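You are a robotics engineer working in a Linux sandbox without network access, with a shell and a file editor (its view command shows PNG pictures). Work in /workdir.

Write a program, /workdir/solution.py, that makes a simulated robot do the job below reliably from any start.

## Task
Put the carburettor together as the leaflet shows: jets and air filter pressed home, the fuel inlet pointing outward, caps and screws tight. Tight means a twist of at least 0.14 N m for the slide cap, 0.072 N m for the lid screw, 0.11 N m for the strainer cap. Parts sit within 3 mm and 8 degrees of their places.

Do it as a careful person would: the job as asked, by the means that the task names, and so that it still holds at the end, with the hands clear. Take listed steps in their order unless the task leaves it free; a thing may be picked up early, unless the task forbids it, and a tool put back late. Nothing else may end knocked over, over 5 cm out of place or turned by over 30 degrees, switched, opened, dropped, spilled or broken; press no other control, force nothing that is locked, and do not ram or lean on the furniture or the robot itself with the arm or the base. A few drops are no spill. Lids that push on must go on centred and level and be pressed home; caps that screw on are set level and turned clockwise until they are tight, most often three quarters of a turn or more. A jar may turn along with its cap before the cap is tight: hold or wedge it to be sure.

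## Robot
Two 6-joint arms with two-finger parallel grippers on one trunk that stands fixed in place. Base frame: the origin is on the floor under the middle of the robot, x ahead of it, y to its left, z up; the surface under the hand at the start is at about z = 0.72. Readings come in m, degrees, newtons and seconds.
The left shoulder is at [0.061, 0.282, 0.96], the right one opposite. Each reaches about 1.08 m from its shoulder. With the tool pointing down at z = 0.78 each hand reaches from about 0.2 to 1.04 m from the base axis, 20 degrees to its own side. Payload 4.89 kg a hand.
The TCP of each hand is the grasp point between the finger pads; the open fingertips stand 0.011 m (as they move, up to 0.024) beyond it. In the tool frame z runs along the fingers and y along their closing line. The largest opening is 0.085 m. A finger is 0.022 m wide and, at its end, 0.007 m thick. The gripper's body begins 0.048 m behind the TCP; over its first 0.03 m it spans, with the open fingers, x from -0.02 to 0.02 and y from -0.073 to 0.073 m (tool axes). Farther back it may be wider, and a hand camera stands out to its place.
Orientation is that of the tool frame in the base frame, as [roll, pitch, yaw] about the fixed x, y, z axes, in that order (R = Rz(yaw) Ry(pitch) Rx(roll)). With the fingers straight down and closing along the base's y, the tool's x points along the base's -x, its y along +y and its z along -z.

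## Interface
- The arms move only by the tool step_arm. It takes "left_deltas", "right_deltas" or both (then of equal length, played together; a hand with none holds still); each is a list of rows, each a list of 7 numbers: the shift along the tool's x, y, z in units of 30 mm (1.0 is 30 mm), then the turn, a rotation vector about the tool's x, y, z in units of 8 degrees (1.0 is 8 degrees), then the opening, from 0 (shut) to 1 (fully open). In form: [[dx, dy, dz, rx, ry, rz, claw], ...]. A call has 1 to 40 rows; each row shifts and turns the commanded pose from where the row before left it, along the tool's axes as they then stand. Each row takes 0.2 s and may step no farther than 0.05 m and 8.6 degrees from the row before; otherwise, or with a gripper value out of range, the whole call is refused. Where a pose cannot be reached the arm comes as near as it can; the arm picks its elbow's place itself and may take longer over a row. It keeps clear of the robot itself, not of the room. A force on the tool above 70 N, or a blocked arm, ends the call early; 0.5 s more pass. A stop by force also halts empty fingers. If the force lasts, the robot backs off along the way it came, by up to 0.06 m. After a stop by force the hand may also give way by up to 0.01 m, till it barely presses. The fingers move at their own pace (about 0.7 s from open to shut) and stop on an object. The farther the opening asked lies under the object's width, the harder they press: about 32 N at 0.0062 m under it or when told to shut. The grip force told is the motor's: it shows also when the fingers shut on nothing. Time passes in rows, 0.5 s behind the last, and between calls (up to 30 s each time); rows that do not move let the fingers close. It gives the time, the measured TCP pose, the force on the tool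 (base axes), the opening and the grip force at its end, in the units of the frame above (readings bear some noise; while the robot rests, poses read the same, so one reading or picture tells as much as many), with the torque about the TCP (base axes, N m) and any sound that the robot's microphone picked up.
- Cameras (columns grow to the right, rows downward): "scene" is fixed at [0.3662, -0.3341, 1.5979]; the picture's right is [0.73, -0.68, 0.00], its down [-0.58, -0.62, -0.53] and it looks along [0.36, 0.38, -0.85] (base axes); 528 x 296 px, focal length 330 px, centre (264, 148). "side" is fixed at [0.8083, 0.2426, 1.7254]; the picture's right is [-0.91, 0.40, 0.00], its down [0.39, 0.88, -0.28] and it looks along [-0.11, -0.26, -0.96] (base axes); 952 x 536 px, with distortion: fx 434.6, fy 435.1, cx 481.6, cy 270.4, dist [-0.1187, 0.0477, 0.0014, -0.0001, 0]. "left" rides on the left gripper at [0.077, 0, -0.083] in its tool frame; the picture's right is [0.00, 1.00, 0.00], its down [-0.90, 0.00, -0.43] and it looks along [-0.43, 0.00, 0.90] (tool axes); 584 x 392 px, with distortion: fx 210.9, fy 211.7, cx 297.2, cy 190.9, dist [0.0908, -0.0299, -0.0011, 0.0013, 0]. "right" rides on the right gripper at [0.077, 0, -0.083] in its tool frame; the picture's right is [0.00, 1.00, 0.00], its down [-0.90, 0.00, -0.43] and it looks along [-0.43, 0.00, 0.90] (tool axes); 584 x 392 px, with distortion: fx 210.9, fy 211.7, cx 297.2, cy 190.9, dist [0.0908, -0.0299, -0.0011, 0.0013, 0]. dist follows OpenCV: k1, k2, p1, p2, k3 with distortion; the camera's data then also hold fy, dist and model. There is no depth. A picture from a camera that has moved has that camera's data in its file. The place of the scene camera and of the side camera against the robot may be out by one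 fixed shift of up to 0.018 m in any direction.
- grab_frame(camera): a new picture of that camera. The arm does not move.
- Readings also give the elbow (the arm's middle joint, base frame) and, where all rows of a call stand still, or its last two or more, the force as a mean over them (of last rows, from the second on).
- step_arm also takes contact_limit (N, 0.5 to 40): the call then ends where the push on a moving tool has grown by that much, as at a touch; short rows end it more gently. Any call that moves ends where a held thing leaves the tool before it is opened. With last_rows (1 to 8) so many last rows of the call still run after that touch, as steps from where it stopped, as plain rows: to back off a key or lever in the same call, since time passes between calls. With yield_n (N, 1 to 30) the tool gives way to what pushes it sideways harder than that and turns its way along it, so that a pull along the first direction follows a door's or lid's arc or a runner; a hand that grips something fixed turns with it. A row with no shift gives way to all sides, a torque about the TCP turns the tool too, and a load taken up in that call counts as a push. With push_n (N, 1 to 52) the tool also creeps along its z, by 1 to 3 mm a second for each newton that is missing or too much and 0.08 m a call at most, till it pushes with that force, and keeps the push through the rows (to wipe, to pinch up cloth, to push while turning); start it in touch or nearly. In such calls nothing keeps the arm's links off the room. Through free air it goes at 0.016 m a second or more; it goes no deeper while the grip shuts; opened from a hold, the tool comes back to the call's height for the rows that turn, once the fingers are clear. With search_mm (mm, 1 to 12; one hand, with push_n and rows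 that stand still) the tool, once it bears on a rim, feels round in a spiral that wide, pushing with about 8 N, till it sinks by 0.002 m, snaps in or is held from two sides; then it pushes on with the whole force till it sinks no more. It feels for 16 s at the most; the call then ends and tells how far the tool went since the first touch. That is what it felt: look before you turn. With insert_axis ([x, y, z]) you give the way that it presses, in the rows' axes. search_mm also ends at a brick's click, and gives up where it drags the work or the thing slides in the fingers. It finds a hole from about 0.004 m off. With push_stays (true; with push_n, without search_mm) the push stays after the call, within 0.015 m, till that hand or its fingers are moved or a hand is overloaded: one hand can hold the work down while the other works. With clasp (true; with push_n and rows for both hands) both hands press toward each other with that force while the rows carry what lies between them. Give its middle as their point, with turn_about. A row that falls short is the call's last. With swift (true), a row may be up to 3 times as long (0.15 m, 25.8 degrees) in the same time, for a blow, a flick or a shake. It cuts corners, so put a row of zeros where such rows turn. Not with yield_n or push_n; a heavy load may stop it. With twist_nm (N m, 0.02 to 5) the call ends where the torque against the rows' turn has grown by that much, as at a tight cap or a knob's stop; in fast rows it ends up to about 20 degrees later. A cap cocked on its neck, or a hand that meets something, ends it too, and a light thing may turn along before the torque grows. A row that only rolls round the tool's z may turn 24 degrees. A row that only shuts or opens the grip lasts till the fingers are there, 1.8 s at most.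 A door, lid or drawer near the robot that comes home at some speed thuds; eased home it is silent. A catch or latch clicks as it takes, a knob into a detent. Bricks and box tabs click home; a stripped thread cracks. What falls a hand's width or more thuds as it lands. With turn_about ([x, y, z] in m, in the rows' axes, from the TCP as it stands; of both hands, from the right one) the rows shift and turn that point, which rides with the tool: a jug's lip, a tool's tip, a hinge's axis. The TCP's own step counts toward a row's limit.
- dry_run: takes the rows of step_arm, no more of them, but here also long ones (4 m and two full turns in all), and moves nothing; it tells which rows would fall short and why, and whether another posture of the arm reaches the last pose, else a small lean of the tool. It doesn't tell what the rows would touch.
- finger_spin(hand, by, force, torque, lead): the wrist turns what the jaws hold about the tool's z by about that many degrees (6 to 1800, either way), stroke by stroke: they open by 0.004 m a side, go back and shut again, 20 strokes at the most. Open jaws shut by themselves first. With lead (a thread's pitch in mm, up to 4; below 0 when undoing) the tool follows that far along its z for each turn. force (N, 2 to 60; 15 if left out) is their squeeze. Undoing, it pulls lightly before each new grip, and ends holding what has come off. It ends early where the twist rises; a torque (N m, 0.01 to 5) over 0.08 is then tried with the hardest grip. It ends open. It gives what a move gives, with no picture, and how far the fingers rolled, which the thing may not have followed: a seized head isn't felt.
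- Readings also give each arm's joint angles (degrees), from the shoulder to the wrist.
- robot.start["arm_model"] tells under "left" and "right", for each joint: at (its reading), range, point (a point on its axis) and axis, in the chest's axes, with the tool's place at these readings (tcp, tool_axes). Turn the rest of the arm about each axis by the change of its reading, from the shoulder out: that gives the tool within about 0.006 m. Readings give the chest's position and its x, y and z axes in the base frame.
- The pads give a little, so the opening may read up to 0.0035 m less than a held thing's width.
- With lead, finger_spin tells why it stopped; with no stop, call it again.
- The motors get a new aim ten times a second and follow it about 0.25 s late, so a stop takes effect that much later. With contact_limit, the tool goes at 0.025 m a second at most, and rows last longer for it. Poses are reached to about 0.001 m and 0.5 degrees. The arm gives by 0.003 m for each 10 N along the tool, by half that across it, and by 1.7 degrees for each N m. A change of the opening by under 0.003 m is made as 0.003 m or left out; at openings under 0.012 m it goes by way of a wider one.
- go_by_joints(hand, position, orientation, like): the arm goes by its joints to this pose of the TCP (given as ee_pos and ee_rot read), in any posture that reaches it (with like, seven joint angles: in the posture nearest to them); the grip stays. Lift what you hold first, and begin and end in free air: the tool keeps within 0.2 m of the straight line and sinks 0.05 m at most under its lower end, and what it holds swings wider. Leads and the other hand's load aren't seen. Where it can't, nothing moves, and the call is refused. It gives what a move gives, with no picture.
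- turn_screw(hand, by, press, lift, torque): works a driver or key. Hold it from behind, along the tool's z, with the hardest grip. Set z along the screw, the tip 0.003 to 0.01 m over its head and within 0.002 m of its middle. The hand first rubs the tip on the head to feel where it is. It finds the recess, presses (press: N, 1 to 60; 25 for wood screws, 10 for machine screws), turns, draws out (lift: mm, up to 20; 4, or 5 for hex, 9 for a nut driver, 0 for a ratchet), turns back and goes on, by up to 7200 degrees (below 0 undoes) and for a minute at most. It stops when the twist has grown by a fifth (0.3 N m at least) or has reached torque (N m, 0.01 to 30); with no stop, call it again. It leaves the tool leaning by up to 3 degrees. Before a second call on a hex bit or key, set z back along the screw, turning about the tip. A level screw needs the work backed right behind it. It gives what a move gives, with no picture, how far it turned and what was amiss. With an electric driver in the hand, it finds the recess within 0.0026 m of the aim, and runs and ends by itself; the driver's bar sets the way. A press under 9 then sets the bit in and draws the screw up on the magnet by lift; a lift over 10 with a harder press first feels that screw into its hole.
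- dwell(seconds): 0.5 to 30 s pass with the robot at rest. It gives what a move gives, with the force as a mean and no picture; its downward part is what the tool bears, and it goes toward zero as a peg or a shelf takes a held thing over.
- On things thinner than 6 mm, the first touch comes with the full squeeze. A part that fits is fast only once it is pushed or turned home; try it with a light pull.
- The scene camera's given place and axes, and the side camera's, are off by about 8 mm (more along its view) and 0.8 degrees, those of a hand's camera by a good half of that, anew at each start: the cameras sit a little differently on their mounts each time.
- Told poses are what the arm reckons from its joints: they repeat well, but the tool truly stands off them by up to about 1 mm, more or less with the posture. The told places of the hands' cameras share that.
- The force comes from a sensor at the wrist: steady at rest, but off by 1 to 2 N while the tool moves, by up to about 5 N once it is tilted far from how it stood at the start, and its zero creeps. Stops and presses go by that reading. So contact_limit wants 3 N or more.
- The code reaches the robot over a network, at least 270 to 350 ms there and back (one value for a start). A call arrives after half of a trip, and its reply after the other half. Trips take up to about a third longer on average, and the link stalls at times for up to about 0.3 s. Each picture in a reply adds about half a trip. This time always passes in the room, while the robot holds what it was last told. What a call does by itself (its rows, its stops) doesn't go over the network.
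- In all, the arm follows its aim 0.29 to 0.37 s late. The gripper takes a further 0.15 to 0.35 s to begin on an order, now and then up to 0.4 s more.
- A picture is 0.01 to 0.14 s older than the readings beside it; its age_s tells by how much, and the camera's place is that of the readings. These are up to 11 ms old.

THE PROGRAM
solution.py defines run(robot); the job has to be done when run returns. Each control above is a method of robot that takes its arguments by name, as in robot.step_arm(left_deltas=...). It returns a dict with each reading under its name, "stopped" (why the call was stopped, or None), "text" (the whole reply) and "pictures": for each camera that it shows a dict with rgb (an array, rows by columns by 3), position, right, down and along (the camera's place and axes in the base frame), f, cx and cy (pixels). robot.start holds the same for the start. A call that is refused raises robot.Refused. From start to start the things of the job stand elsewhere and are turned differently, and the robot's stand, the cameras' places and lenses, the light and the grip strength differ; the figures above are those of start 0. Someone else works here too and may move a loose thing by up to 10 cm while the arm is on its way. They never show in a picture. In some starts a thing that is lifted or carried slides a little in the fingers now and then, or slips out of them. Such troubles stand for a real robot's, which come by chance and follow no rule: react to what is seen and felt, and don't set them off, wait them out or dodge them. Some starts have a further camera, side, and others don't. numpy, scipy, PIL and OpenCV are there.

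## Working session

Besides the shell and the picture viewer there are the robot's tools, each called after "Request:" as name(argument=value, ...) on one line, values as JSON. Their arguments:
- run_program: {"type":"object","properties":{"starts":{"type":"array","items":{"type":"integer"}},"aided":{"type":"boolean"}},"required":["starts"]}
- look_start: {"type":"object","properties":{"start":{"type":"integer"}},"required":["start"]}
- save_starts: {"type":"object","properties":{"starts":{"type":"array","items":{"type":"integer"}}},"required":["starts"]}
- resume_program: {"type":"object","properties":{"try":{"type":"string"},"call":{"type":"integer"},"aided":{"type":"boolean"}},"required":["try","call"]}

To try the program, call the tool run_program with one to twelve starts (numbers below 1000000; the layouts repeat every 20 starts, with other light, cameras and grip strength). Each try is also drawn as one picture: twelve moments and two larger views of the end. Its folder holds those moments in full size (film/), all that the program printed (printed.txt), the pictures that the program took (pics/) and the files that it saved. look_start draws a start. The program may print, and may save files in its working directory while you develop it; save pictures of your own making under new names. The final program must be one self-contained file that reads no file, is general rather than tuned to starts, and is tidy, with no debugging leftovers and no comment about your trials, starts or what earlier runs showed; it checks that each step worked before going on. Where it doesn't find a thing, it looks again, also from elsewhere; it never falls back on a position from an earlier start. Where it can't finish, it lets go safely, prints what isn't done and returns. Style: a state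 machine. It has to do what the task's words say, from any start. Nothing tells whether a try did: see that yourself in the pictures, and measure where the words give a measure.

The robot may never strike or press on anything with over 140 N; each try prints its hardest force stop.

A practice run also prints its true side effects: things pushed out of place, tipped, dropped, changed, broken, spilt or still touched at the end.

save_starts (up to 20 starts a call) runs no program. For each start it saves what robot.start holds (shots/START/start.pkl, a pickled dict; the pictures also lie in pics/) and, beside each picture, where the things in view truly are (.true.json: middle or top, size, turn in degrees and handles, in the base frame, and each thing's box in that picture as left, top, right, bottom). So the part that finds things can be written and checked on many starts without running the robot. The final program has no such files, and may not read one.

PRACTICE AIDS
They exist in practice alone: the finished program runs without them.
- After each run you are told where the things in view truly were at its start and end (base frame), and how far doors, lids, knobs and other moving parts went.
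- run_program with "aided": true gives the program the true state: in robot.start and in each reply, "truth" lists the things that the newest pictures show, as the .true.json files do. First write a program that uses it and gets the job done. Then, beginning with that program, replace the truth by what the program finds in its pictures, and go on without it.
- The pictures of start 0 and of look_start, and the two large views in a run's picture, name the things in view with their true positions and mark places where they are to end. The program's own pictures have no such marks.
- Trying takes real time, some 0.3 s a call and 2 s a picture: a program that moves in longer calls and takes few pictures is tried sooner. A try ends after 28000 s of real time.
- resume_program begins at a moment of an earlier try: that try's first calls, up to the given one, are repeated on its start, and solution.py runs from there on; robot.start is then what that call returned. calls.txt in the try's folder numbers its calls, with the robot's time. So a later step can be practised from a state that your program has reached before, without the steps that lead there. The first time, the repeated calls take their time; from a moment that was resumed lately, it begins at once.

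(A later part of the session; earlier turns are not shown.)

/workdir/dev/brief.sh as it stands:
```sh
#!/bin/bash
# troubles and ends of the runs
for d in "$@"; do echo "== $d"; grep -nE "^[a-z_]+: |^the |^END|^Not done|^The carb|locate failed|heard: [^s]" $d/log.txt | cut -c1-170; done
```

```bash
cd /workdir && cp -r src tmp/src_045 && dev/brief.sh runs/045_* | cut -c1-150 | awk '{k=$0; sub(/^[0-9]+: */,"",k); gsub(/[0-9.]+/,"N",k); c[k]++; if (/^==/) {delete c}; if (c[k]<=3) print}'
```

```text
== runs/045_start100
29:pick: the throttle slide is no longer where it was
49:   150: locate failed 0.59 
50:locate: the spring is not to be seen
67:   192: locate failed 0.53 
68:locate: the spring is not to be seen
86:   244: locate failed 0.54 
87:locate: the spring is not to be seen
162:locate: the slide cap is not to be seen
179:locate: the slide cap is not to be seen
196:locate: the slide cap is not to be seen
421:Not done: slide cap, main jet, idle jet, float, gasket, lid, near lid screw, far lid screw, screwdriver, strainer, strainer cap, air filter.
422:END 1128 None real=3430
== runs/045_start101
88:hand_over: the right arm did not get through: stopped in row 8 (right hand): the held thing left the tool; the commanded pose is now the measured o
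177:      [483 step_arm] heard: thud | stopped in row 14 (left hand): the held thing left the tool; the commanded pose is now the measured one
178:align: the left arm did not get through: stopped in row 14 (left hand): the held thing left the tool; the commanded pose is now the measured one
190:align: the left arm did not get through: stopped in row 6 (left hand): the held thing left the tool; the commanded pose is now the measured one
200:      [525 step_arm] heard: thud | stopped in row 15 (left hand): the held thing left the tool; the commanded pose is now the measured one
201:align: the left arm did not get through: stopped in row 15 (left hand): the held thing left the tool; the commanded pose is now the measured one
283:insert: the far lid screw does not go in
294:insert: the far lid screw does not go in
330:drive: the near lid screw did not tighten: the bit has found no recess
344:      [932 step_arm] heard: thud | stopped in row 12 (left hand): the held thing left the tool; the commanded pose is now the measured one
348:   941: locate failed 0.00 
349:locate: the screwdriver is not to be seen
365:hand_over: no clear way for the right arm
448:The carburettor is together.
449:END 1214 None real=2957
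== runs/045_start102
280:pick: no clear way for the left arm
324:The carburettor is together.
325:END 944 None real=2276
== runs/045_start103
333:The carburettor is together.
334:END 952 None real=2391
== runs/045_start104
165:      [477 step_arm] heard: thud | stopped in row 7 (left hand): the held thing left the tool; the commanded pose is now the measured one
166:align: the left arm did not get through: stopped in row 7 (left hand): the held thing left the tool; the commanded pose is now the measured one
346:The carburettor is together.
347:END 991 None real=2541
== runs/045_start105
201:hand_over: nothing is to be felt in the other hand's fingers
229:hand_over: the fingers shut to 0.0 mm, not on the far lid screw
236:hand_over: the fingers shut to 0.0 mm, not on the far lid screw
359:      [1046 step_arm] heard: thud | stopped in row 16 (right hand): the held thing left the tool; the commanded pose is now the measured one
360:align: the right arm did not get through: stopped in row 16 (right hand): the held thing left the tool; the commanded pose is now the measured one
372:align: the right arm did not get through: stopped in row 9 (right hand): the held thing left the tool; the commanded pose is now the measured one
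375:   1078: locate failed 0.34 
376:locate: the air filter is not to be seen
382:   1125: locate failed 0.36 
383:locate: the air filter is not to be seen
389:   1171: locate failed 0.29 
390:locate: the air filter is not to be seen
466:Not done: air filter.
467:END 1641 None real=3326
== runs/045_start106
214:pick: the far lid screw did not come up
334:The carburettor is together.
335:END 980 None real=2612
== runs/045_start107
190:pick: the fingers shut to 0.0 mm, not on the near lid screw
334:The carburettor is together.
335:END 955 None real=2391
== runs/045_start108
189:   551: locate failed 0.59 
190:locate: the near lid screw is not to be seen
233:locate: the far lid screw is not to be seen
243:   736: locate failed 0.37 
244:locate: the far lid screw is not to be seen
254:   778: locate failed 0.36 
255:locate: the far lid screw is not to be seen
351:pick: there is no room to take the far lid screw
357:pick: there is no room to take the far lid screw
500:The carburettor is together.
501:END 1645 None real=3594
== runs/045_start109
126:hand_over: the left arm did not get through: stopped in row 10 (left hand): the held thing left the tool; the commanded pose is now the measured o
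137:hand_over: the left arm did not get through: stopped in row 6 (left hand): the held thing left the tool; the commanded pose is now the measured on
292:drive: the near lid screw did not tighten: the bit has found no recess
387:The carburettor is together.
388:END 1096 None real=2718
```

```bash
cd /workdir && sed -n 1,66p runs/045_start100/log.txt | cut -c1-130; grep -n "survey slide cap\|survey spring\|locate" runs/045_start100/log.txt | sed -n 8,60p | cut -c1-110
```

```text
0 calibrate   t=0 real=0
   17: calibrated 8 0.41 [0.74 0.05 0.73] [-0.8 -1.7 -0.7]mm [ 0.7  1.  -0.4]deg 
   21: touch 3.30 3.30 [ 0.4 -0.3  1.2] 
   22: calibrated 8 0.41 [740.8  53.2 732.1]mm [-0.  -0.   7.2]deg [ 0.3 -2.3 -1.3]mm [ 0.3  0.6 -0.4]deg 
   46: calibrated 11 0.36 [0.74 0.05 0.74] [ 3.9  4.  -7.1]mm [-0.2 -1.5 -0.6]deg 
   52: touch -3.27 -3.27 [-0.4 -0.6  0.1] 
   53: calibrated 11 0.36 [741.7  53.6 732.6]mm [0.  0.  6.2]deg [ 2.6  4.3 -6.9]mm [-0.1 -1.2 -0.4]deg 
53 survey   t=132 real=104
   89: survey screwdriver 0.76 [-144.78 -223.53   13.83] 
   89: survey air filter 1.05 [ -70.53 -331.83   22.19] 
   89: survey lid 1.12 [ 78.62 286.08  18.89] 
   89: survey gasket 1.82 [ 78.97 211.88  15.12] 
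   89: survey slide cap 1.00 [  65.99 -263.09   10.43] 
   89: survey float 0.43 [100.3   18.84  16.26] 
   89: survey strainer cap 1.41 [ 68.78 346.13   9.42] 
   89: survey throttle slide 1.07 [  10.61 -221.9    17.74] 
   89: survey main jet 0.90 [  55.21 -127.11    4.89] 
   89: survey spring 0.90 [  89.31 -180.85   15.45] 
   89: survey strainer 0.75 [-102.63  -14.31    9.78] 
   89: survey idle jet 0.41 [   3.61 -145.73   15.3 ] 
   89: survey near lid screw 0.72 [-41.95 200.32   5.8 ] 
   89: survey far lid screw 0.55 [-32.16 -79.44  18.05] 
89 choose   t=215 real=493
89 locate throttle slide  t=215 real=493
   95: locate 3 0.71 4.10 
95 pick throttle slide  t=261 real=511
   95: grip right ready 31.00 0 0.04 False 
   101: pre-grasp 0.35 0.31 
pick: the throttle slide is no longer where it was
102 recover throttle slide  t=278 real=515
104 locate throttle slide  t=280 real=516
   111: locate 3 0.68 6.93 
111 pick throttle slide  t=300 real=533
   111: grip right ready 31.00 0 0.04 False 
   117: pre-grasp 0.49 0.51 
   118: approach False 0.30 
121 carry throttle slide  t=324 real=541
121 align throttle slide  t=324 real=541
   129: held 2 0.60 [-0.6  3.4 -2.7]mm [-1.9  1.5 -0. ]deg 
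130 insert throttle slide  t=363 real=583
   135: lowered True [ 0.41  1.34 68.37] [0.3 0.4 0.1] 
      [136 step_arm] the right tool went since the first touch: [0.0, 0.0007, -0.0081] | stopped in row 6 (right hand): it sank an
   136: searched [-0.08  1.74 56.99] [0.6 0.2 1.6] 
136 release throttle slide  t=375 real=591
138 press_home throttle slide  t=379 real=593
   141: touch -0.20 -0.20 [ 0.4 -0.3  0.9] 
143 choose throttle slide  t=390 real=598
143 locate spring  t=390 real=598
   150: locate failed 0.59 
locate: the spring is not to be seen
150 recover spring  t=412 real=622
152 survey spring  t=425 real=625
   186: survey screwdriver 0.78 [-144.64 -223.94   15.48] 
   186: survey air filter 1.22 [ -70.37 -331.51   22.14] 
   186: survey lid 0.97 [ 78.94 286.75  17.25] 
   186: survey gasket 1.93 [ 78.92 212.3   13.3 ] 
   186: survey slide cap 1.08 [  66.08 -262.62    9.69] 
   186: survey float 0.63 [109.22  17.48  17.29] 
   186: survey strainer cap 1.44 [ 68.27 346.93   9.74] 
   186: survey main jet 0.73 [  55.8  -126.99    4.7 ] 
   186: survey spring 0.81 [  88.46 -181.21   15.94] 
   186: survey strainer 0.67 [-103.88  -14.07    9.4 ] 
   186: survey near lid screw 0.94 [-41.62 200.92   8.01] 
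   186: survey far lid screw 0.65 [-30.21 -68.61  11.01] 
186 choose spring  t=501 real=758
186 locate spring  t=501 real=758
49:   150: locate failed 0.59 
50:locate: the spring is not to be seen
52:152 survey spring  t=425 real=625
57:   186: survey slide cap 1.08 [  66.08 -262.62    9.69] 
61:   186: survey spring 0.81 [  88.46 -181.21   15.94] 
66:186 locate spring  t=501 real=758
67:   192: locate failed 0.53 
68:locate: the spring is not to be seen
70:194 survey spring  t=562 real=785
75:   234: survey slide cap 1.03 [  65.98 -262.68   10.35] 
79:   234: survey spring 0.82 [  89.46 -180.7    15.54] 
85:234 locate spring  t=650 real=940
86:   244: locate failed 0.54 
87:locate: the spring is not to be seen
89:246 survey spring  t=716 real=973
94:   281: survey slide cap 1.10 [  66.15 -262.74    9.51] 
98:   281: survey spring 0.85 [  88.87 -180.39   15.54] 
104:281 locate spring  t=793 real=1123
105:   288: locate failed 0.51 
106:locate: the spring is not to be seen
108:290 survey spring  t=854 real=1164
113:   324: survey slide cap 1.01 [  65.91 -262.61   10.08] 
117:   324: survey spring 0.51 [135.16 -64.26   2.1 ] 
122:324 locate spring  t=933 real=1324
123:   330: locate failed 0.47 
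124:locate: the spring is not to be seen
126:332 survey spring  t=999 real=1362
131:   367: survey slide cap 1.12 [  65.81 -262.75    9.57] 
135:   367: survey spring 0.84 [  88.37 -180.43   15.95] 
141:367 locate spring  t=1076 real=1509
142:   374: locate 3 0.50 13.21 
143:   380: locate 3 0.84 11.59 
160:423 locate slide cap  t=1294 real=1658
161:   430: locate failed 0.51 
162:locate: the slide cap is not to be seen
164:432 survey slide cap  t=1321 real=1674
169:   470: survey slide cap 1.02 [  65.93 -262.28   10.32] 
177:470 locate slide cap  t=1406 real=1774
178:   476: locate failed 0.51 
179:locate: the slide cap is not to be seen
181:478 survey slide cap  t=1458 real=1795
186:   516: survey slide cap 1.08 [  65.91 -262.59    9.66] 
194:516 locate slide cap  t=1539 real=1893
195:   522: locate failed 0.40 
196:locate: the slide cap is not to be seen
198:524 survey slide cap  t=1592 real=1917
203:   561: survey slide cap 1.03 [  66.07 -262.83   10.27] 
212:561 locate slide cap  t=1675 real=2014
213:   568: locate failed 0.42 
214:locate: the slide cap is not to be seen
216:570 survey slide cap  t=1730 real=2032
221:   604: survey slide cap 1.07 [  65.81 -262.58    9.61] 
229:604 locate slide cap  t=1805 real=2138
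```

```bash
cd /workdir && sed -n 350,400p runs/045_start105/log.txt | cut -c1-130;  sed -n 1,22p runs/045_start108/log.txt | cut -c1-130; grep -n "far lid\|near lid\|locate " runs/045_start108/log.txt | sed -n 18,130p | grep -v "choose\|recover\|^[0-9]*:[0-9]* survey\|^[0-9]*:[0-9]* locate"| cut -c1-110
```

```text
1025 choose strainer cap  t=3069 real=2495
1025 locate air filter  t=3069 real=2495
   1034: locate 3 1.26 0.57 
1034 pick air filter  t=3095 real=2507
   1034: grip right ready 68.00 0 0.12 False 
   1041: pre-grasp 0.71 1.80 
   1042: approach False -0.61 
1045 carry air filter  t=3127 real=2518
1045 align air filter  t=3127 real=2518
      [1046 step_arm] heard: thud | stopped in row 16 (right hand): the held thing left the tool; the commanded pose is now the me
align: the right arm did not get through: stopped in row 16 (right hand): the held thing left the tool; the commanded pose is now 
1046 recover air filter  t=3131 real=2521
1048 locate air filter  t=3134 real=2521
   1055: locate 3 1.34 38.01 
   1061: locate 3 1.34 0.26 
1061 pick air filter  t=3169 real=2542
   1061: grip right ready 68.00 0 0.06 False 
   1064: pre-grasp 0.69 1.61 
   1065: approach False -0.75 
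1068 carry air filter  t=3187 real=2549
1068 align air filter  t=3187 real=2549
      [1069 step_arm] stopped in row 9 (right hand): the held thing left the tool; the commanded pose is now the measured one
align: the right arm did not get through: stopped in row 9 (right hand): the held thing left the tool; the commanded pose is now t
1069 recover air filter  t=3190 real=2552
1071 locate air filter  t=3192 real=2552
   1078: locate failed 0.34 
locate: the air filter is not to be seen
1078 recover air filter  t=3212 real=2566
1080 survey air filter  t=3219 real=2567
   1118: survey air filter 0.51 [140.73 132.38  21.42] 
1118 choose air filter  t=3306 real=2610
1118 locate air filter  t=3306 real=2610
   1125: locate failed 0.36 
locate: the air filter is not to be seen
1125 recover air filter  t=3346 real=2626
1127 survey air filter  t=3352 real=2628
   1163: survey air filter 0.43 [141.2  170.81  21.25] 
1163 choose air filter  t=3436 real=2667
1163 locate air filter  t=3436 real=2667
   1171: locate failed 0.29 
locate: the air filter is not to be seen
1171 recover air filter  t=3475 real=2683
1173 survey air filter  t=3480 real=2684
   1208: survey air filter 0.55 [139.87 129.55  19.87] 
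1208 choose air filter  t=3559 real=2728
1208 locate air filter  t=3559 real=2728
   1215: locate failed 0.00 
locate: the air filter is not to be seen
1215 recover air filter  t=3599 real=2743
1217 survey air filter  t=3604 real=2744
   1251: survey air filter 0.36 [141.73 117.28  22.58] 
0 calibrate   t=0 real=0
   24: calibrated 9 0.58 [0.69 0.1  0.73] [-0.5 -3.1  1.9]mm [0.2 0.4 0.2]deg 
   28: touch -0.37 -0.37 [ 0.3 -0.6  1.2] 
   29: calibrated 9 0.57 [689.9  99.1 732.1]mm [-0.  -0.   0.2]deg [-0.4 -3.3  2.2]mm [0.2 0.4 0.2]deg 
   52: calibrated 11 0.60 [0.69 0.1  0.73] [ 3.7 -1.8 -2.7]mm [0.1 0.2 0.4]deg 
   57: touch -0.28 -0.28 [-0.1 -0.4  1.3] 
   58: calibrated 11 0.60 [690.3  99.5 732. ]mm [-0. -0.  0.]deg [ 3.7 -2.  -2.6]mm [0.1 0.2 0.4]deg 
58 survey   t=138 real=109
   98: survey screwdriver 0.93 [-110.53 -235.05   10.93] 
   98: survey air filter 0.93 [  13.29 -274.94   19.84] 
   98: survey lid 1.05 [ 31.39 400.24  12.79] 
   98: survey gasket 2.23 [ 50.52 224.93  12.04] 
   98: survey slide cap 1.19 [  90.02 -286.1     9.5 ] 
   98: survey float 0.92 [ 14.29 138.22  15.45] 
   98: survey strainer cap 1.50 [106.61 354.59   8.82] 
   98: survey throttle slide 1.52 [  43.52 -121.04   16.95] 
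   98: survey main jet 1.09 [  29.53 -173.51    4.08] 
   98: survey spring 1.11 [ 105.65 -107.18   16.11] 
   98: survey strainer 1.04 [-104.5   173.24    9.8 ] 
   98: survey idle jet 1.02 [   9.42 -139.96    3.51] 
   98: survey near lid screw 0.95 [-105.44   -3.9     2.45] 
   98: survey far lid screw 0.93 [-65.62 251.94   3.21] 
158:   457: locate 3 0.79 0.70 
166:   480: locate 3 1.24 17.72 
188:   544: locate 3 0.66 0.86 
189:   551: locate failed 0.59 
190:locate: the near lid screw is not to be seen
197:   587: survey near lid screw 0.91 [-65.54 252.31   3.35] 
198:   587: survey far lid screw 0.80 [-105.64   -3.88    2.32] 
201:   594: locate 3 0.98 0.43 
202:594 pick near lid screw  t=1682 real=1365
206:605 carry near lid screw  t=1709 real=1383
207:605 set_aside near lid screw  t=1709 real=1383
209:   619: locate 3 0.94 0.99 
210:619 pick near lid screw  t=1742 real=1405
214:630 carry near lid screw  t=1766 real=1418
215:630 hand_over near lid screw  t=1766 real=1418
219:652 align near lid screw  t=1821 real=1448
221:661 insert near lid screw  t=1864 real=1506
225:667 release near lid screw  t=1877 real=1516
226:669 press_home near lid screw  t=1881 real=1517
230:   681: locate 3 0.63 0.99 
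231:   687: locate 3 0.60 0.15 
232:   693: locate 3 0.65 0.29 
233:locate: the far lid screw is not to be seen
240:   730: survey far lid screw 0.96 [-105.36   -3.97    2.39] 
243:   736: locate failed 0.37 
244:locate: the far lid screw is not to be seen
251:   772: survey far lid screw 0.80 [-105.53   -4.21    2.64] 
254:   778: locate failed 0.36 
255:locate: the far lid screw is not to be seen
262:   822: survey far lid screw 0.95 [-105.36   -3.86    2.53] 
265:   828: locate failed 0.37 
266:locate: the far lid screw is not to be seen
273:   866: survey far lid screw 0.55 [151.73 186.68  -8.43] 
276:   874: locate failed 0.50 
277:locate: the far lid screw is not to be seen
284:   910: survey far lid screw 0.51 [166.74   9.79  -8.44] 
287:   916: locate failed 0.50 
288:locate: the far lid screw is not to be seen
295:   952: survey far lid screw 0.50 [158.28 104.07  -8.31] 
298:   959: locate 3 0.53 106.84 
299:   966: locate 3 0.61 147.58 
300:   971: locate 2 0.67 36.28 
301:locate: the far lid screw is not to be seen
308:   1010: survey far lid screw 0.94 [-105.42   -3.96    2.48] 
311:   1016: locate failed 0.36 
312:locate: the far lid screw is not to be seen
319:   1054: survey far lid screw 0.55 [156.99 116.94  -8.28] 
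322:   1061: locate 3 0.63 82.53 
323:   1070: locate 3 0.51 53.46 
324:   1077: locate 3 0.46 47.45 
325:locate: the far lid screw is not to be seen
332:   1115: survey far lid screw 0.50 [149.41 215.92  -8.18] 
335:   1124: locate 3 0.50 128.36 
336:   1131: locate 3 0.54 72.82 
337:   1140: locate 3 0.55 118.44 
338:locate: the far lid screw is not to be seen
345:   1175: survey far lid screw 0.49 [174.16 -72.61  -8.31] 
348:   1181: locate 3 0.57 50.62 
349:   1187: locate 3 0.51 7.07 
350:1187 pick far lid screw  t=3471 real=2542
351:pick: there is no room to take the far lid screw
354:   1196: locate 3 0.60 147.59 
```

```bash
cd /workdir && wc -l src/*.py && cat dev/dv.py && cat tmp/ed.py
```

```text
   105 src/a_head.py
   264 src/b_shapes.py
   278 src/c_vision.py
   332 src/d_find.py
   330 src/e_arm.py
   215 src/f_parts.py
   329 src/g_skills.py
   395 src/h_machine.py
  2248 total
import sys,pickle,glob,json,time,builtins
import numpy as np
for _f in sorted(glob.glob('/workdir/src/[a-y]_*.py'))+['/workdir/dev/common.py']: exec(compile(open(_f).read(),_f,'exec'))
print=builtins.print
def note(*a,views=None,solid=None): print('  ',*map(fmt,a))
def shot_truth(s):
    th={}
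    for f in glob.glob(f'/workdir/shots/{s%20}/pics/*.true.json'):
        for t in json.load(open(f))['things']: th.setdefault(t['name'],{})[tuple(t['centre'])]=t
    return {k:list(v.values()) for k,v in th.items()}
def shot_body(s):
    g=shot_truth(s)['lid gasket'][0]['centre']; return Pose([g[0]-.05,g[1]-.225,.732])
def show(im,name='tmp/a.png'): cv2.imwrite('/workdir/'+name,im)
def tile(ims,cols):
    h=max(i.shape[0] for i in ims); w=max(i.shape[1] for i in ims)
    ims=[np.pad(i,((0,h-i.shape[0]),(0,w-i.shape[1]),(0,0))) for i in ims]
    while len(ims)%cols: ims.append(ims[0]*0)
    return np.vstack([np.hstack(ims[i:i+cols]) for i in range(0,len(ims),cols)])
def unpack(d):
    told=Pose(*d['told']); rgb=d['rgb'] if 'rgb' in d else cv2.imdecode(d['png'],1)
    pic=dict(rgb=rgb,position=told.p,right=told.R[:,0],down=told.R[:,1],along=told.R[:,2],f=d['focal'][0],fy=d['focal'][1],cx=d['centre'][0],cy=d['centre'][1],dist=d['lens'])
    return View(pic,told.inverse()*Pose(*d['pose']),d['wood'],Pose(*d['tool']),d['width'])
def load_view(f): return unpack(pickle.load(open(f,'rb')))
def load_run(s,run='014'):
    d=pickle.load(open(f'/workdir/runs/{run}_start{s}/state.pkl','rb'))
    return Pose(*d['body']),[load_view(f) for f in sorted(glob.glob(f'/workdir/runs/{run}_start{s}/survey_*.pkl'))]
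def near_views(views,p,n=4):
    p=np.array(p); return sorted([v for v in views if v.sees(p[None])[0]],key=lambda v:length(v.pose.p-p))[:n]
class Fake:
    """A robot that goes wherever it is told."""
    Refused=ValueError
    def __init__(s,d):
        s.poses={k:Pose(e['pose'][0]-e['offset'],e['pose'][1]) for k,e in d['hands'].items()}; s.w={k:e['width'] for k,e in d['hands'].items()}
        s.start=dict(s.reply(),arm_model=d['model']); s.start['chest position']=[0,0,.96]
    def reply(s):
        o=dict(stopped=None,text='')
        for k,p in s.poses.items():
            o.update({k+'_ee_pos':p.p,k+'_ee_rot':Rotation.from_matrix(p.R).as_euler('xyz',degrees=True),k+'_wrist_force':[0,0,0],k+'_moment':[0,0,0],k+'_gripper_width':s.w[k],k+'_grasp_force':0})
        return o
    def step_arm(s,**k):
        for side in s.poses:
            for r in k.get(side+'_deltas',[]):
                s.poses[side]=s.poses[side]*Pose(np.array(r[:3])*.03,Rotation.from_rotvec(np.array(r[3:6])*8,degrees=True).as_matrix())
                if r[6]>0: s.w[side]=r[6]*.085
        return s.reply()
def offline(f):
    d=pickle.load(open('/workdir/runs/'+f+'.pkl','rb')); n=d if 'job' in d else None; d=d.get('job',d)
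    global SPY,JOB
    r=Fake(d); SPY=Spy(r); JOB=Assembly(r); thaw(JOB,d)
    if n:
        shape=[k for k,v in SHAPE_NAMES.items() if v==n['shape']][0]
        return JOB,[unpack(v) for v in n['views']],Solid(shape,Pose(*n['pose']))
    return JOB
def load_note(f):
    """(views, solid, truth, frozen job) of a note file, without building a job."""
    n=pickle.load(open(f,'rb')); shape=[k for k,v in SHAPE_NAMES.items() if v==n['shape']][0]
    return [unpack(v) for v in n['views']],Solid(shape,Pose(*n['pose'])),n.get('truth'),n['job']
def notes(kind,name=None,runs='03[8-9]*'):
    out=[]
    for f in sorted(glob.glob(f'/workdir/runs/{runs}/n*_{kind}.pkl')):
        if name is None or pickle.load(open(f,'rb'))['shape']==name: out.append(f)
    return out
def sub(f,a,b,n=1):
    f=f if '/' in f else [g for g in __import__('glob').glob('/workdir/src/*.py') if g.split('/')[-1].startswith(f)][0]
    s=open(f).read(); assert s.count(a)>=1,(f,a[:80]); assert n==0 or s.count(a)==1,('several',f,a[:80]); open(f,'w').write(s.replace(a,b))
def between(f,a,b,new):
    f=f if '/' in f else [g for g in __import__('glob').glob('/workdir/src/*.py') if g.split('/')[-1].startswith(f)][0]
    s=open(f).read(); i=s.index(a); j=s.index(b,i+1) if b else len(s); open(f,'w').write(s[:i]+new+s[j:])
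```

```bash
cd /workdir && cat src/h_machine.py
```

```text
# ------------------------------------------------------------------------------- the state machine

# The hand's yaw and tilt, the camera's distance from the body, and how far off to the side the body shows.
CALIBRATION_VIEWS = [(0, 11, 0.14, 0), (0, -35, 0.16, 0), (45, -35, 0.16, 0), (90, -35, 0.16, 0), (90, 11, 0.16, 0.65),
                     (45, 11, 0.16, -0.65), (0, 5, 0.16, 0.65), (-45, 11, 0.16, -0.65), (-90, 11, 0.14, 0),
                     (-90, -15, 0.15, 0), (-45, -30, 0.16, 0)]
TOWER_RIM = np.array([-6, 0, 85.5]) * MM
SEARCH_ORDER = [SCREWDRIVER, FILTER, LID, GASKET, SLIDE_CAP, FLOAT, STRAINER_CAP, SLIDE, MAIN_JET, SPRING, STRAINER,
                IDLE_JET, SCREW]
MOST_SETBACKS, MOST_STEPS = 14, 450


class Assembly:
    """Each state is a method that does its work and returns the next state."""

    def __init__(self, robot):
        self.robot, self.room = robot, Room(make_parts())
        self.hands = right, left = Hand(robot, "right", self.room), Hand(robot, "left", self.room)
        right.other, left.other = left, right
        self.part = self.hand = self.resting_place = None
        self.calibrated = False
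        self.steps = self.setbacks = self.fumbles = self.surveys = self.spin = 0

    def step(self, state):
        self.steps += 1
        if self.steps > MOST_STEPS or state == self.locate and self.part.setbacks > MOST_SETBACKS:
            state = self.finish
        try:
            return state()
        except (Trouble, self.robot.Refused) as trouble:
            print(f"{state.__name__}: {trouble}")
            (self.part or self).setbacks += 1
            return None if state == self.finish else self.recover

    def by_nearness(self, point):
        return sorted(self.hands, key=lambda hand: -hand.sign * self.room.body.local(point)[1] + (hand.sign > 0) * 0.02)

    def loose_screws(self):
        return [part for part in self.room.parts if part.shape is SCREW and not part.tight]

    def hover(self, gap):
        """The tool pose that holds the part so far over its seat's mouth."""
        return over_seat(self.room, self.part, self.part.entry + gap, self.spin) * self.part.holder.load.pose.inverse()

    # Getting to know the room

    def calibrate(self):
        """Finds the body, and with it how each camera sits on its hand."""
        room = self.room
        if room.body is None:
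            sightings = (find_plate(hand.view(self.robot.start["pictures"][hand.side]), 0.72 + BOARD_THICKNESS)
                         for hand in self.hands)
            room.body = max(sightings, key=lambda sighting: sighting[0])[1]
        room.leaflet = room.body * Pose((0.14, 0.047, -BOARD_THICKNESS), turn(Y, LEAFLET_LEAN))
        for hand in self.hands:
            hand.other.park()
            hand.set_opening(FULL_OPENING)
            views = []
            for yaw, tilt, distance, aside in CALIBRATION_VIEWS:
                axes = turn(Z, -hand.sign * yaw) @ turn(Y, tilt) @ down(0)
                sight = distance * unit((-0.2, hand.sign * aside, 1)) + CAMERA
                views.append(hand.look([Pose(room.body(0.075 * Z) - axes @ sight, axes)]))
            views = [view for view in views if view]
            hand.wood = wood_colour(views, room.body)
            for view in views:
                view.balance(hand.wood)
            mount, body, share = calibrate(views, room.body, hand.mount)
            note("calibrated", len(views), share, body.p, Pose().step_to(mount))
            if share < 0.3:
                room.body = max((find_plate(view, room.body.p[2]) for view in views), key=lambda sighting: sighting[0])[1]
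                raise Trouble("the carburettor body does not show where it was expected")
            error = touch(hand, body(TOWER_RIM)) * Z
            hand.mount, body, share = calibrate(views, body.shifted(error), mount, height_known=True)
            note("calibrated", len(views), share, Pose().step_to(body), Pose().step_to(hand.mount))
            if hand is self.hands[0]:
                room.body = body
            else:
                hand.shift_frame(room.body.p - body.p)
        self.calibrated = True
        return self.survey

    def survey(self):
        """Looks over the whole board and finds every part that is still loose, the large ones first."""
        room, views = self.room, []
        for hand in reversed(self.hands):
            hand.other.park()
            hand.set_opening(FULL_OPENING)
            for k, y in enumerate(np.arange(0.03, 0.5, 0.065)):
                ways = [turn(Z, -hand.sign * yaw) @ turn(Y, tilt) @ down(0)
                        for yaw, tilt in ((90, 8), (90, 0), (60, 0), (90, -10), (45, -15))]
                x = 0.07 if (k + self.surveys) % 2 else -0.09
                views.append(hand.look(Pose(room.body((x, hand.sign * (y - back), 0.2)) - axes @ CAMERA, axes)
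                                       for back in (0, 0.03, 0.06, 0.1) for axes in ways))
        views, self.surveys = [view for view in views if view], self.surveys + 1
        room.leaflet = find_leaflet(views, room.body * Pose((0.16, 0.047, -BOARD_THICKNESS), turn(Y, LEAFLET_LEAN)))
        dump("survey", views)
        loose = [part for part in room.parts if not part.done]
        views = [view.without(room.solids(loose)) for view in views]
        for part in loose:
            part.solid = None
        for part in sorted(loose, key=lambda part: SEARCH_ORDER.index(part.shape)):
            score, part.solid = find(part, views, room, room.solids())
            if part.solid:
                note("survey", part.name, score, room.body.local(part.solid.middle) / MM, solid=part.solid)
                views = [view.without([part.solid]) for view in views]
        return self.choose

    # Fetching a part

    def choose(self):
        """Turns to the next part of the leaflet."""
        self.part = part = next((part for part in self.room.parts if not part.done), None)
        return self.finish if not part else self.press_home if part.placed else self.locate

    def locate(self):
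        """Looks closely where the part was last seen, and follows it if it lies elsewhere now."""
        room, part = self.room, self.part
        for _ in range(3 if part.solid else 0):
            hand, expected = self.by_nearness(part.solid.middle)[0], part.solid.middle
            hand.other.park()
            screens, good = room.solids([part]), GOOD_MATCH - 0.02 * part.setbacks
            views = [view.without(screens) for view in look_around(hand, part.solid, [part])]
            score, solid = find(part, views, room, screens, (expected, 0.015 + part.shape.reach / 2), 2)
            if score < good or part.doubts(expected):
                part.false_leads += [expected] * int(score < good)
                score, solid = find(part, views, room, screens, (expected, 0.14))
            if score < good - 0.1:
                note("locate failed", score, views=views, solid=solid)
                break
            part.solid = solid
            if part.fit == TOOL:
                part.solid.pose.R = frame(part.solid.pose.axis, Z)
            note("locate", len(views), score, length(solid.middle - expected) / MM, views=views, solid=part.solid)
            if score > good and length(solid.middle - expected) < 0.03:
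                if part.shape in HOLLOW and abs(solid.pose.axis[2]) < 0.7:
                    part.solid = right_way_round(solid, views + look_at_ends(hand, solid, [part]))
                    note("ends", part.solid is not solid)
                return self.pick
        part.solid = None
        raise Trouble(f"the {part.name} is not to be seen")

    def pick(self):
        """Takes the part ready to fit if it stands, to pass it on if it lies, or else anyhow."""
        room, part, solid = self.room, self.part, self.part.solid
        tilt, is_spare = angle(solid.pose.axis, Z), part.fit == TOOL and not self.loose_screws()
        if is_spare and length(solid.skin - self.resting_place(part.shape.skin)).max() < 0.025:
            part.done = True
            return self.choose
        ways = (True, False) if part.setbacks % 4 == 3 and part.shape.is_round and part.fit != TOOL else (False, True)
        for rough, hand in itertools.product(ways, self.by_nearness(solid.middle)):
            if rough:
                grips = rough_grips(part, solid, room)
            elif not (is_spare or reaches_seat(hand if tilt < 35 else hand.other, part)):
                continue
            elif tilt < 35:
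                grips = list(ready_grips(part, solid))
                for grip in grips if part.shape is GASKET else ():
                    grip.cost -= 2 * sunk(grip, room, 0.0) / MM
                for grip in grips if not part.shape.is_round else ():
                    grip.cost += fitting_spin(hand, part, grip.pose.inverse() * solid.pose)[1]
            else:
                grips = foot_grips(part, solid) if tilt > 140 else stem_grips(part, solid, room)
            hand.other.park()
            grip = best_grip(hand, part, grips)
            if grip:
                note("grip", hand.side, grip.purpose, grip.opening / MM, grip.cost, angle(grip.pose.axis, -Z), grip.grounded)
                try:
                    close_in(hand, part, grip)
                    if part.fit == TOOL and not self.resting_place:
                        self.resting_place = solid.pose
                    pick_up(hand, part, grip)
                except Trouble:
                    part.false_leads.append(solid.middle)
                    raise
                self.fumbles = 0
                return self.carry
        part.false_leads.append(solid.middle)
        raise Trouble(f"there is no room to take the {part.name}")

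    def carry(self):
        """Decides what to do with the part in the hand; after a few fumbles it is taken anew."""
        part = self.part
        if part.fit == TOOL and (self.fumbles > 3 or not self.loose_screws()):
            return self.put_back
        if part.fit != TOOL and self.fumbles > 1 or part.holder.grip.purpose == ROUGH:
            return self.set_aside
        return self.align if part.holder.grip.purpose == READY else self.hand_over

    def set_aside(self):
        """Puts the part down in the open, to be taken anew."""
        put_down(self.part)
        self.part.setbacks += 1
        return self.locate

    def hand_over(self):
        """Passes the part to the other hand, which takes it by its top."""
        pass_on(self.part.holder, self.part, ready_grips)
        return self.align

    # Fitting it

    def align(self):
        """Brings the part over its seat and measures how it sits in the fingers."""
        part = self.part
        self.hand = hand = part.holder
        if part.fit == TOOL:
            part.seat = self.loose_screws()[0].seat
        for _ in range(3):
            hand.other.park()
            self.spin, cost = fitting_spin(hand, part, hand.load.pose)
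            if cost == np.inf:
                raise Trouble(f"there is no room to fit the {part.name} with this grip")
            hand.travel(self.hover(0.018))
            if hand.feel(-0.012 * Z):
                hand.slide(0.006 * Z)
            expected = hand.held
            measure_held(hand, part)
            if angle(expected.pose.axis, hand.held.pose.axis) < 6 and length(expected.middle - hand.held.middle) < 6 * MM:
                break
        hand.other.park()
        return self.drive if part.fit == TOOL else self.insert

    def insert(self):
        """Lowers the part into its seat by feel."""
        part, hand = self.part, self.part.holder

        def above_release():
            return self.room.height(hand.held.pose.p) - part.release

        slack = 3 * MM if part.fit == FLANGE else 2 * MM if part.shape is SCREW else 0.5 * (part.entry - part.release)
        hand.follow([self.hover(2 * MM)], 0.25 * MM)
        touched = hand.feel(-(above_release() + 1.5 * MM) * Z)
        note("lowered", touched, self.room.body.local(hand.held.pose.p) / MM, hand.force)
        if not hand.is_empty and (part.shape in (LID, SCREW) or above_release() > 2 * MM and part.shape is not GASKET):
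            hand.search(6)
            note("searched", self.room.body.local(hand.held.pose.p) / MM, hand.force)
        if not hand.is_empty and part.shape is SCREW and slack < above_release() < 7 * MM:
            hand.search(6, 2)
            note("searched", self.room.body.local(hand.held.pose.p) / MM, hand.force)
        if hand.is_empty:
            return self.release
        if above_release() > slack:
            hand.slide(0.02 * Z)
            if part.shape is SCREW and not self.fumbles:
                hand.park()
                square_up(hand.other, next(lid for lid in self.room.parts if lid.shape is LID))
            raise Trouble(f"the {part.name} does not go in")
        return self.screw_on if part.fit == CAP else self.release

    def screw_on(self):
        """Turns a cap down stroke by stroke until it is tight."""
        room, part, hand = self.room, self.part, self.part.holder
        axis = over_seat(room, part, 0, 0)
        for _ in range(7):
            idle, start = hand.moment[2], hand.aim
            stopped = hand.send([axis * Pose(R=turn(Z, -degrees)) * axis.inverse() * start
                                 for degrees in np.linspace(0, hand.roll(start) + STROKE, 41)[1:]],
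                                0, push_n=4, twist_nm=0.6 * part.torque)
            note("stroke", bool(stopped), room.body.local(hand.held.pose.p) / MM, hand.force, hand.moment[2] - idle)
            if stopped and tighten(hand, part.torque, idle, 4):
                return self.release
            cap = Solid(part.shape, over_seat(room, part, room.height(hand.held.pose.p), 0))
            hand.set_opening(hand.grip.width + 8 * MM)
            hand.twist(hand.roll(hand.aim) - STROKE)
            hand.follow([tips_at(cap.pose(part.top[0] * Z), frame(-cap.pose.axis, hand.pose.R[:, 0]), hand.grip.width)])
            hand.set_opening(0.0)
            hand.hold(cap)
        let_go(hand, part, 8 * MM)
        raise Trouble(f"the {part.name} does not get tight")

    def release(self):
        """Lets go of the part on its seat."""
        part = self.part
        let_go(part.holder, part, 5 * MM)
        part.solid, part.placed = Solid(part.shape, over_seat(self.room, part, part.seat[2], self.spin)), True
        return self.press_home

    def press_home(self):
        """Feels whether the part has gone all the way down; a push fit is pressed until it has."""
        part, hand, excess = self.part, self.hand, 0.0
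        hand.snapped = False
        for force in {PRESS: (34, 40), FLANGE: (0, 10) if part.shape is LID else ()}.get(part.fit, (0, 6)):
            excess = press_on(hand, part, force)
            if excess < (0.5 * MM if part.fit == PRESS and not hand.snapped else 1.3 * MM):
                break
        tr(TRUE_NAMES.get(part.name, part.name))
        if excess > 1.3 * MM:
            part.solid, part.placed = Solid(part.shape, part.solid.pose.shifted(excess * Z)), False
            return self.retake
        if excess < -5.5 * MM:
            part.placed = False
            raise Trouble(f"the {part.name} is not on its seat")
        part.done = part.fit != FLANGE
        return self.choose if part.done else self.inspect

    def inspect(self):
        """Looks whether the holes of the gasket or the lid lie over those of the chamber."""
        part = self.part
        for attempt, (shift, degrees) in enumerate(((1.4, 2), (1.6, 2.5), (2, 3))):
            if attempt or part.shape is LID:
                square_up(self.hand, part)
            seen, share = look_on_body(self.hand, part)
            off = part.solid.pose.step_to(seen.pose)
            note("off", off)
            if share > 0.45 and length(off[:2]) < shift * MM and off[2] < 2 * MM and abs(off[5]) < np.radians(degrees):
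                part.done = True
                return self.choose
        part.placed = False
        return self.retake

    def retake(self):
        """Takes hold of a part that has stuck on its way down, to fit it anew."""
        print(f"the {self.part.name} does not sit right")
        self.part.setbacks += 1
        seen, share = look_on_body(self.hand, self.part)
        if share < 0.35 or self.part.setbacks > MOST_SETBACKS:
            raise Trouble(f"the {self.part.name} cannot be made out on the carburettor")
        self.part.solid = seen
        return self.pick

    def drive(self):
        """Turns a screw in with the screwdriver until it is tight, then feels that its head is down."""
        hand, screw = self.part.holder, self.loose_screws()[0]
        hand.follow([self.hover(5 * MM).shifted(MM * (self.fumbles > 1) * heading(180 * self.fumbles))], 0.25 * MM)
        idle, stopped, tight = hand.moment[2], None, False
        for _ in range(6):
            stopped = hand.read(self.robot.turn_screw(hand=hand.side, by=3600, press=10, lift=4, torque=0.12))["stopped"]
            hand.aim = hand.pose
            tight = "twist" in (stopped or "") and tighten(hand, screw.torque, idle, 8)
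            if tight or "twist" not in (stopped or "twist"):
                break
        if tight:
            hand.twist(-3, push_n=8)
        hand.slide(0.03 * Z)
        tr("lid screw")
        if not tight:
            raise Trouble(f"the {screw.name} did not tighten: {stopped}")
        hand.park()
        if reaches_seat(hand.other, screw) and press_on(hand.other, screw) > 1.5 * MM - SCREW_TRAVEL:
            raise Trouble(f"the head of the {screw.name} is not down")
        screw.tight, self.part.setbacks, self.fumbles = True, 0, 0
        return self.carry

    def put_back(self):
        """Lays the screwdriver down as it was found; a screw that it has not tightened is checked again."""
        if self.part.holder.grip.purpose == READY:
            pass_on(self.part.holder, self.part, return_grips)
        hand = self.part.holder
        hand.other.park()
        set_down(hand, self.part, [self.resting_place * hand.load.pose.inverse()])
        for screw in self.loose_screws():
            screw.done = False
        return self.choose

    # Setbacks and the end

    def recover(self):
        """After a setback: finds out what the hands still hold, and goes on from there."""
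        part = self.part
        for hand in self.hands:
            hand.read(self.robot.dwell(seconds=0.5))
            hand.aim = hand.pose
            if hand.load and hand.is_empty:
                if part.holder is hand:
                    seated = Solid(part.shape, over_seat(self.room, part, part.seat[2], self.spin))
                    part.placed = part.fit != TOOL and length((hand.held.middle - seated.middle)[:2]) < 0.015
                    part.solid, part.holder, self.hand = seated if part.placed else fallen(hand.held, self.room), None, hand
                hand.load = None
        if (part or self).setbacks > MOST_SETBACKS:
            return self.finish
        if not self.calibrated:
            return self.calibrate
        if not part or not part.solid:
            return self.survey
        self.fumbles += 1
        return self.carry if part.holder else self.press_home if part.placed else self.locate

    def finish(self):
        """Tells what is left undone, puts down whatever is still held and takes the hands clear."""
        undone = [part.name for part in self.room.parts if not part.done]
        print(f"Not done: {', '.join(undone)}." if undone else "The carburettor is together.")
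        if self.part and self.part.holder:
            put_down(self.part)
        for hand in self.hands:
            hand.park()
        return None


def run(robot):
    job = Assembly(robot)
    state = job.calibrate
    while state:
        state = job.step(state)
```

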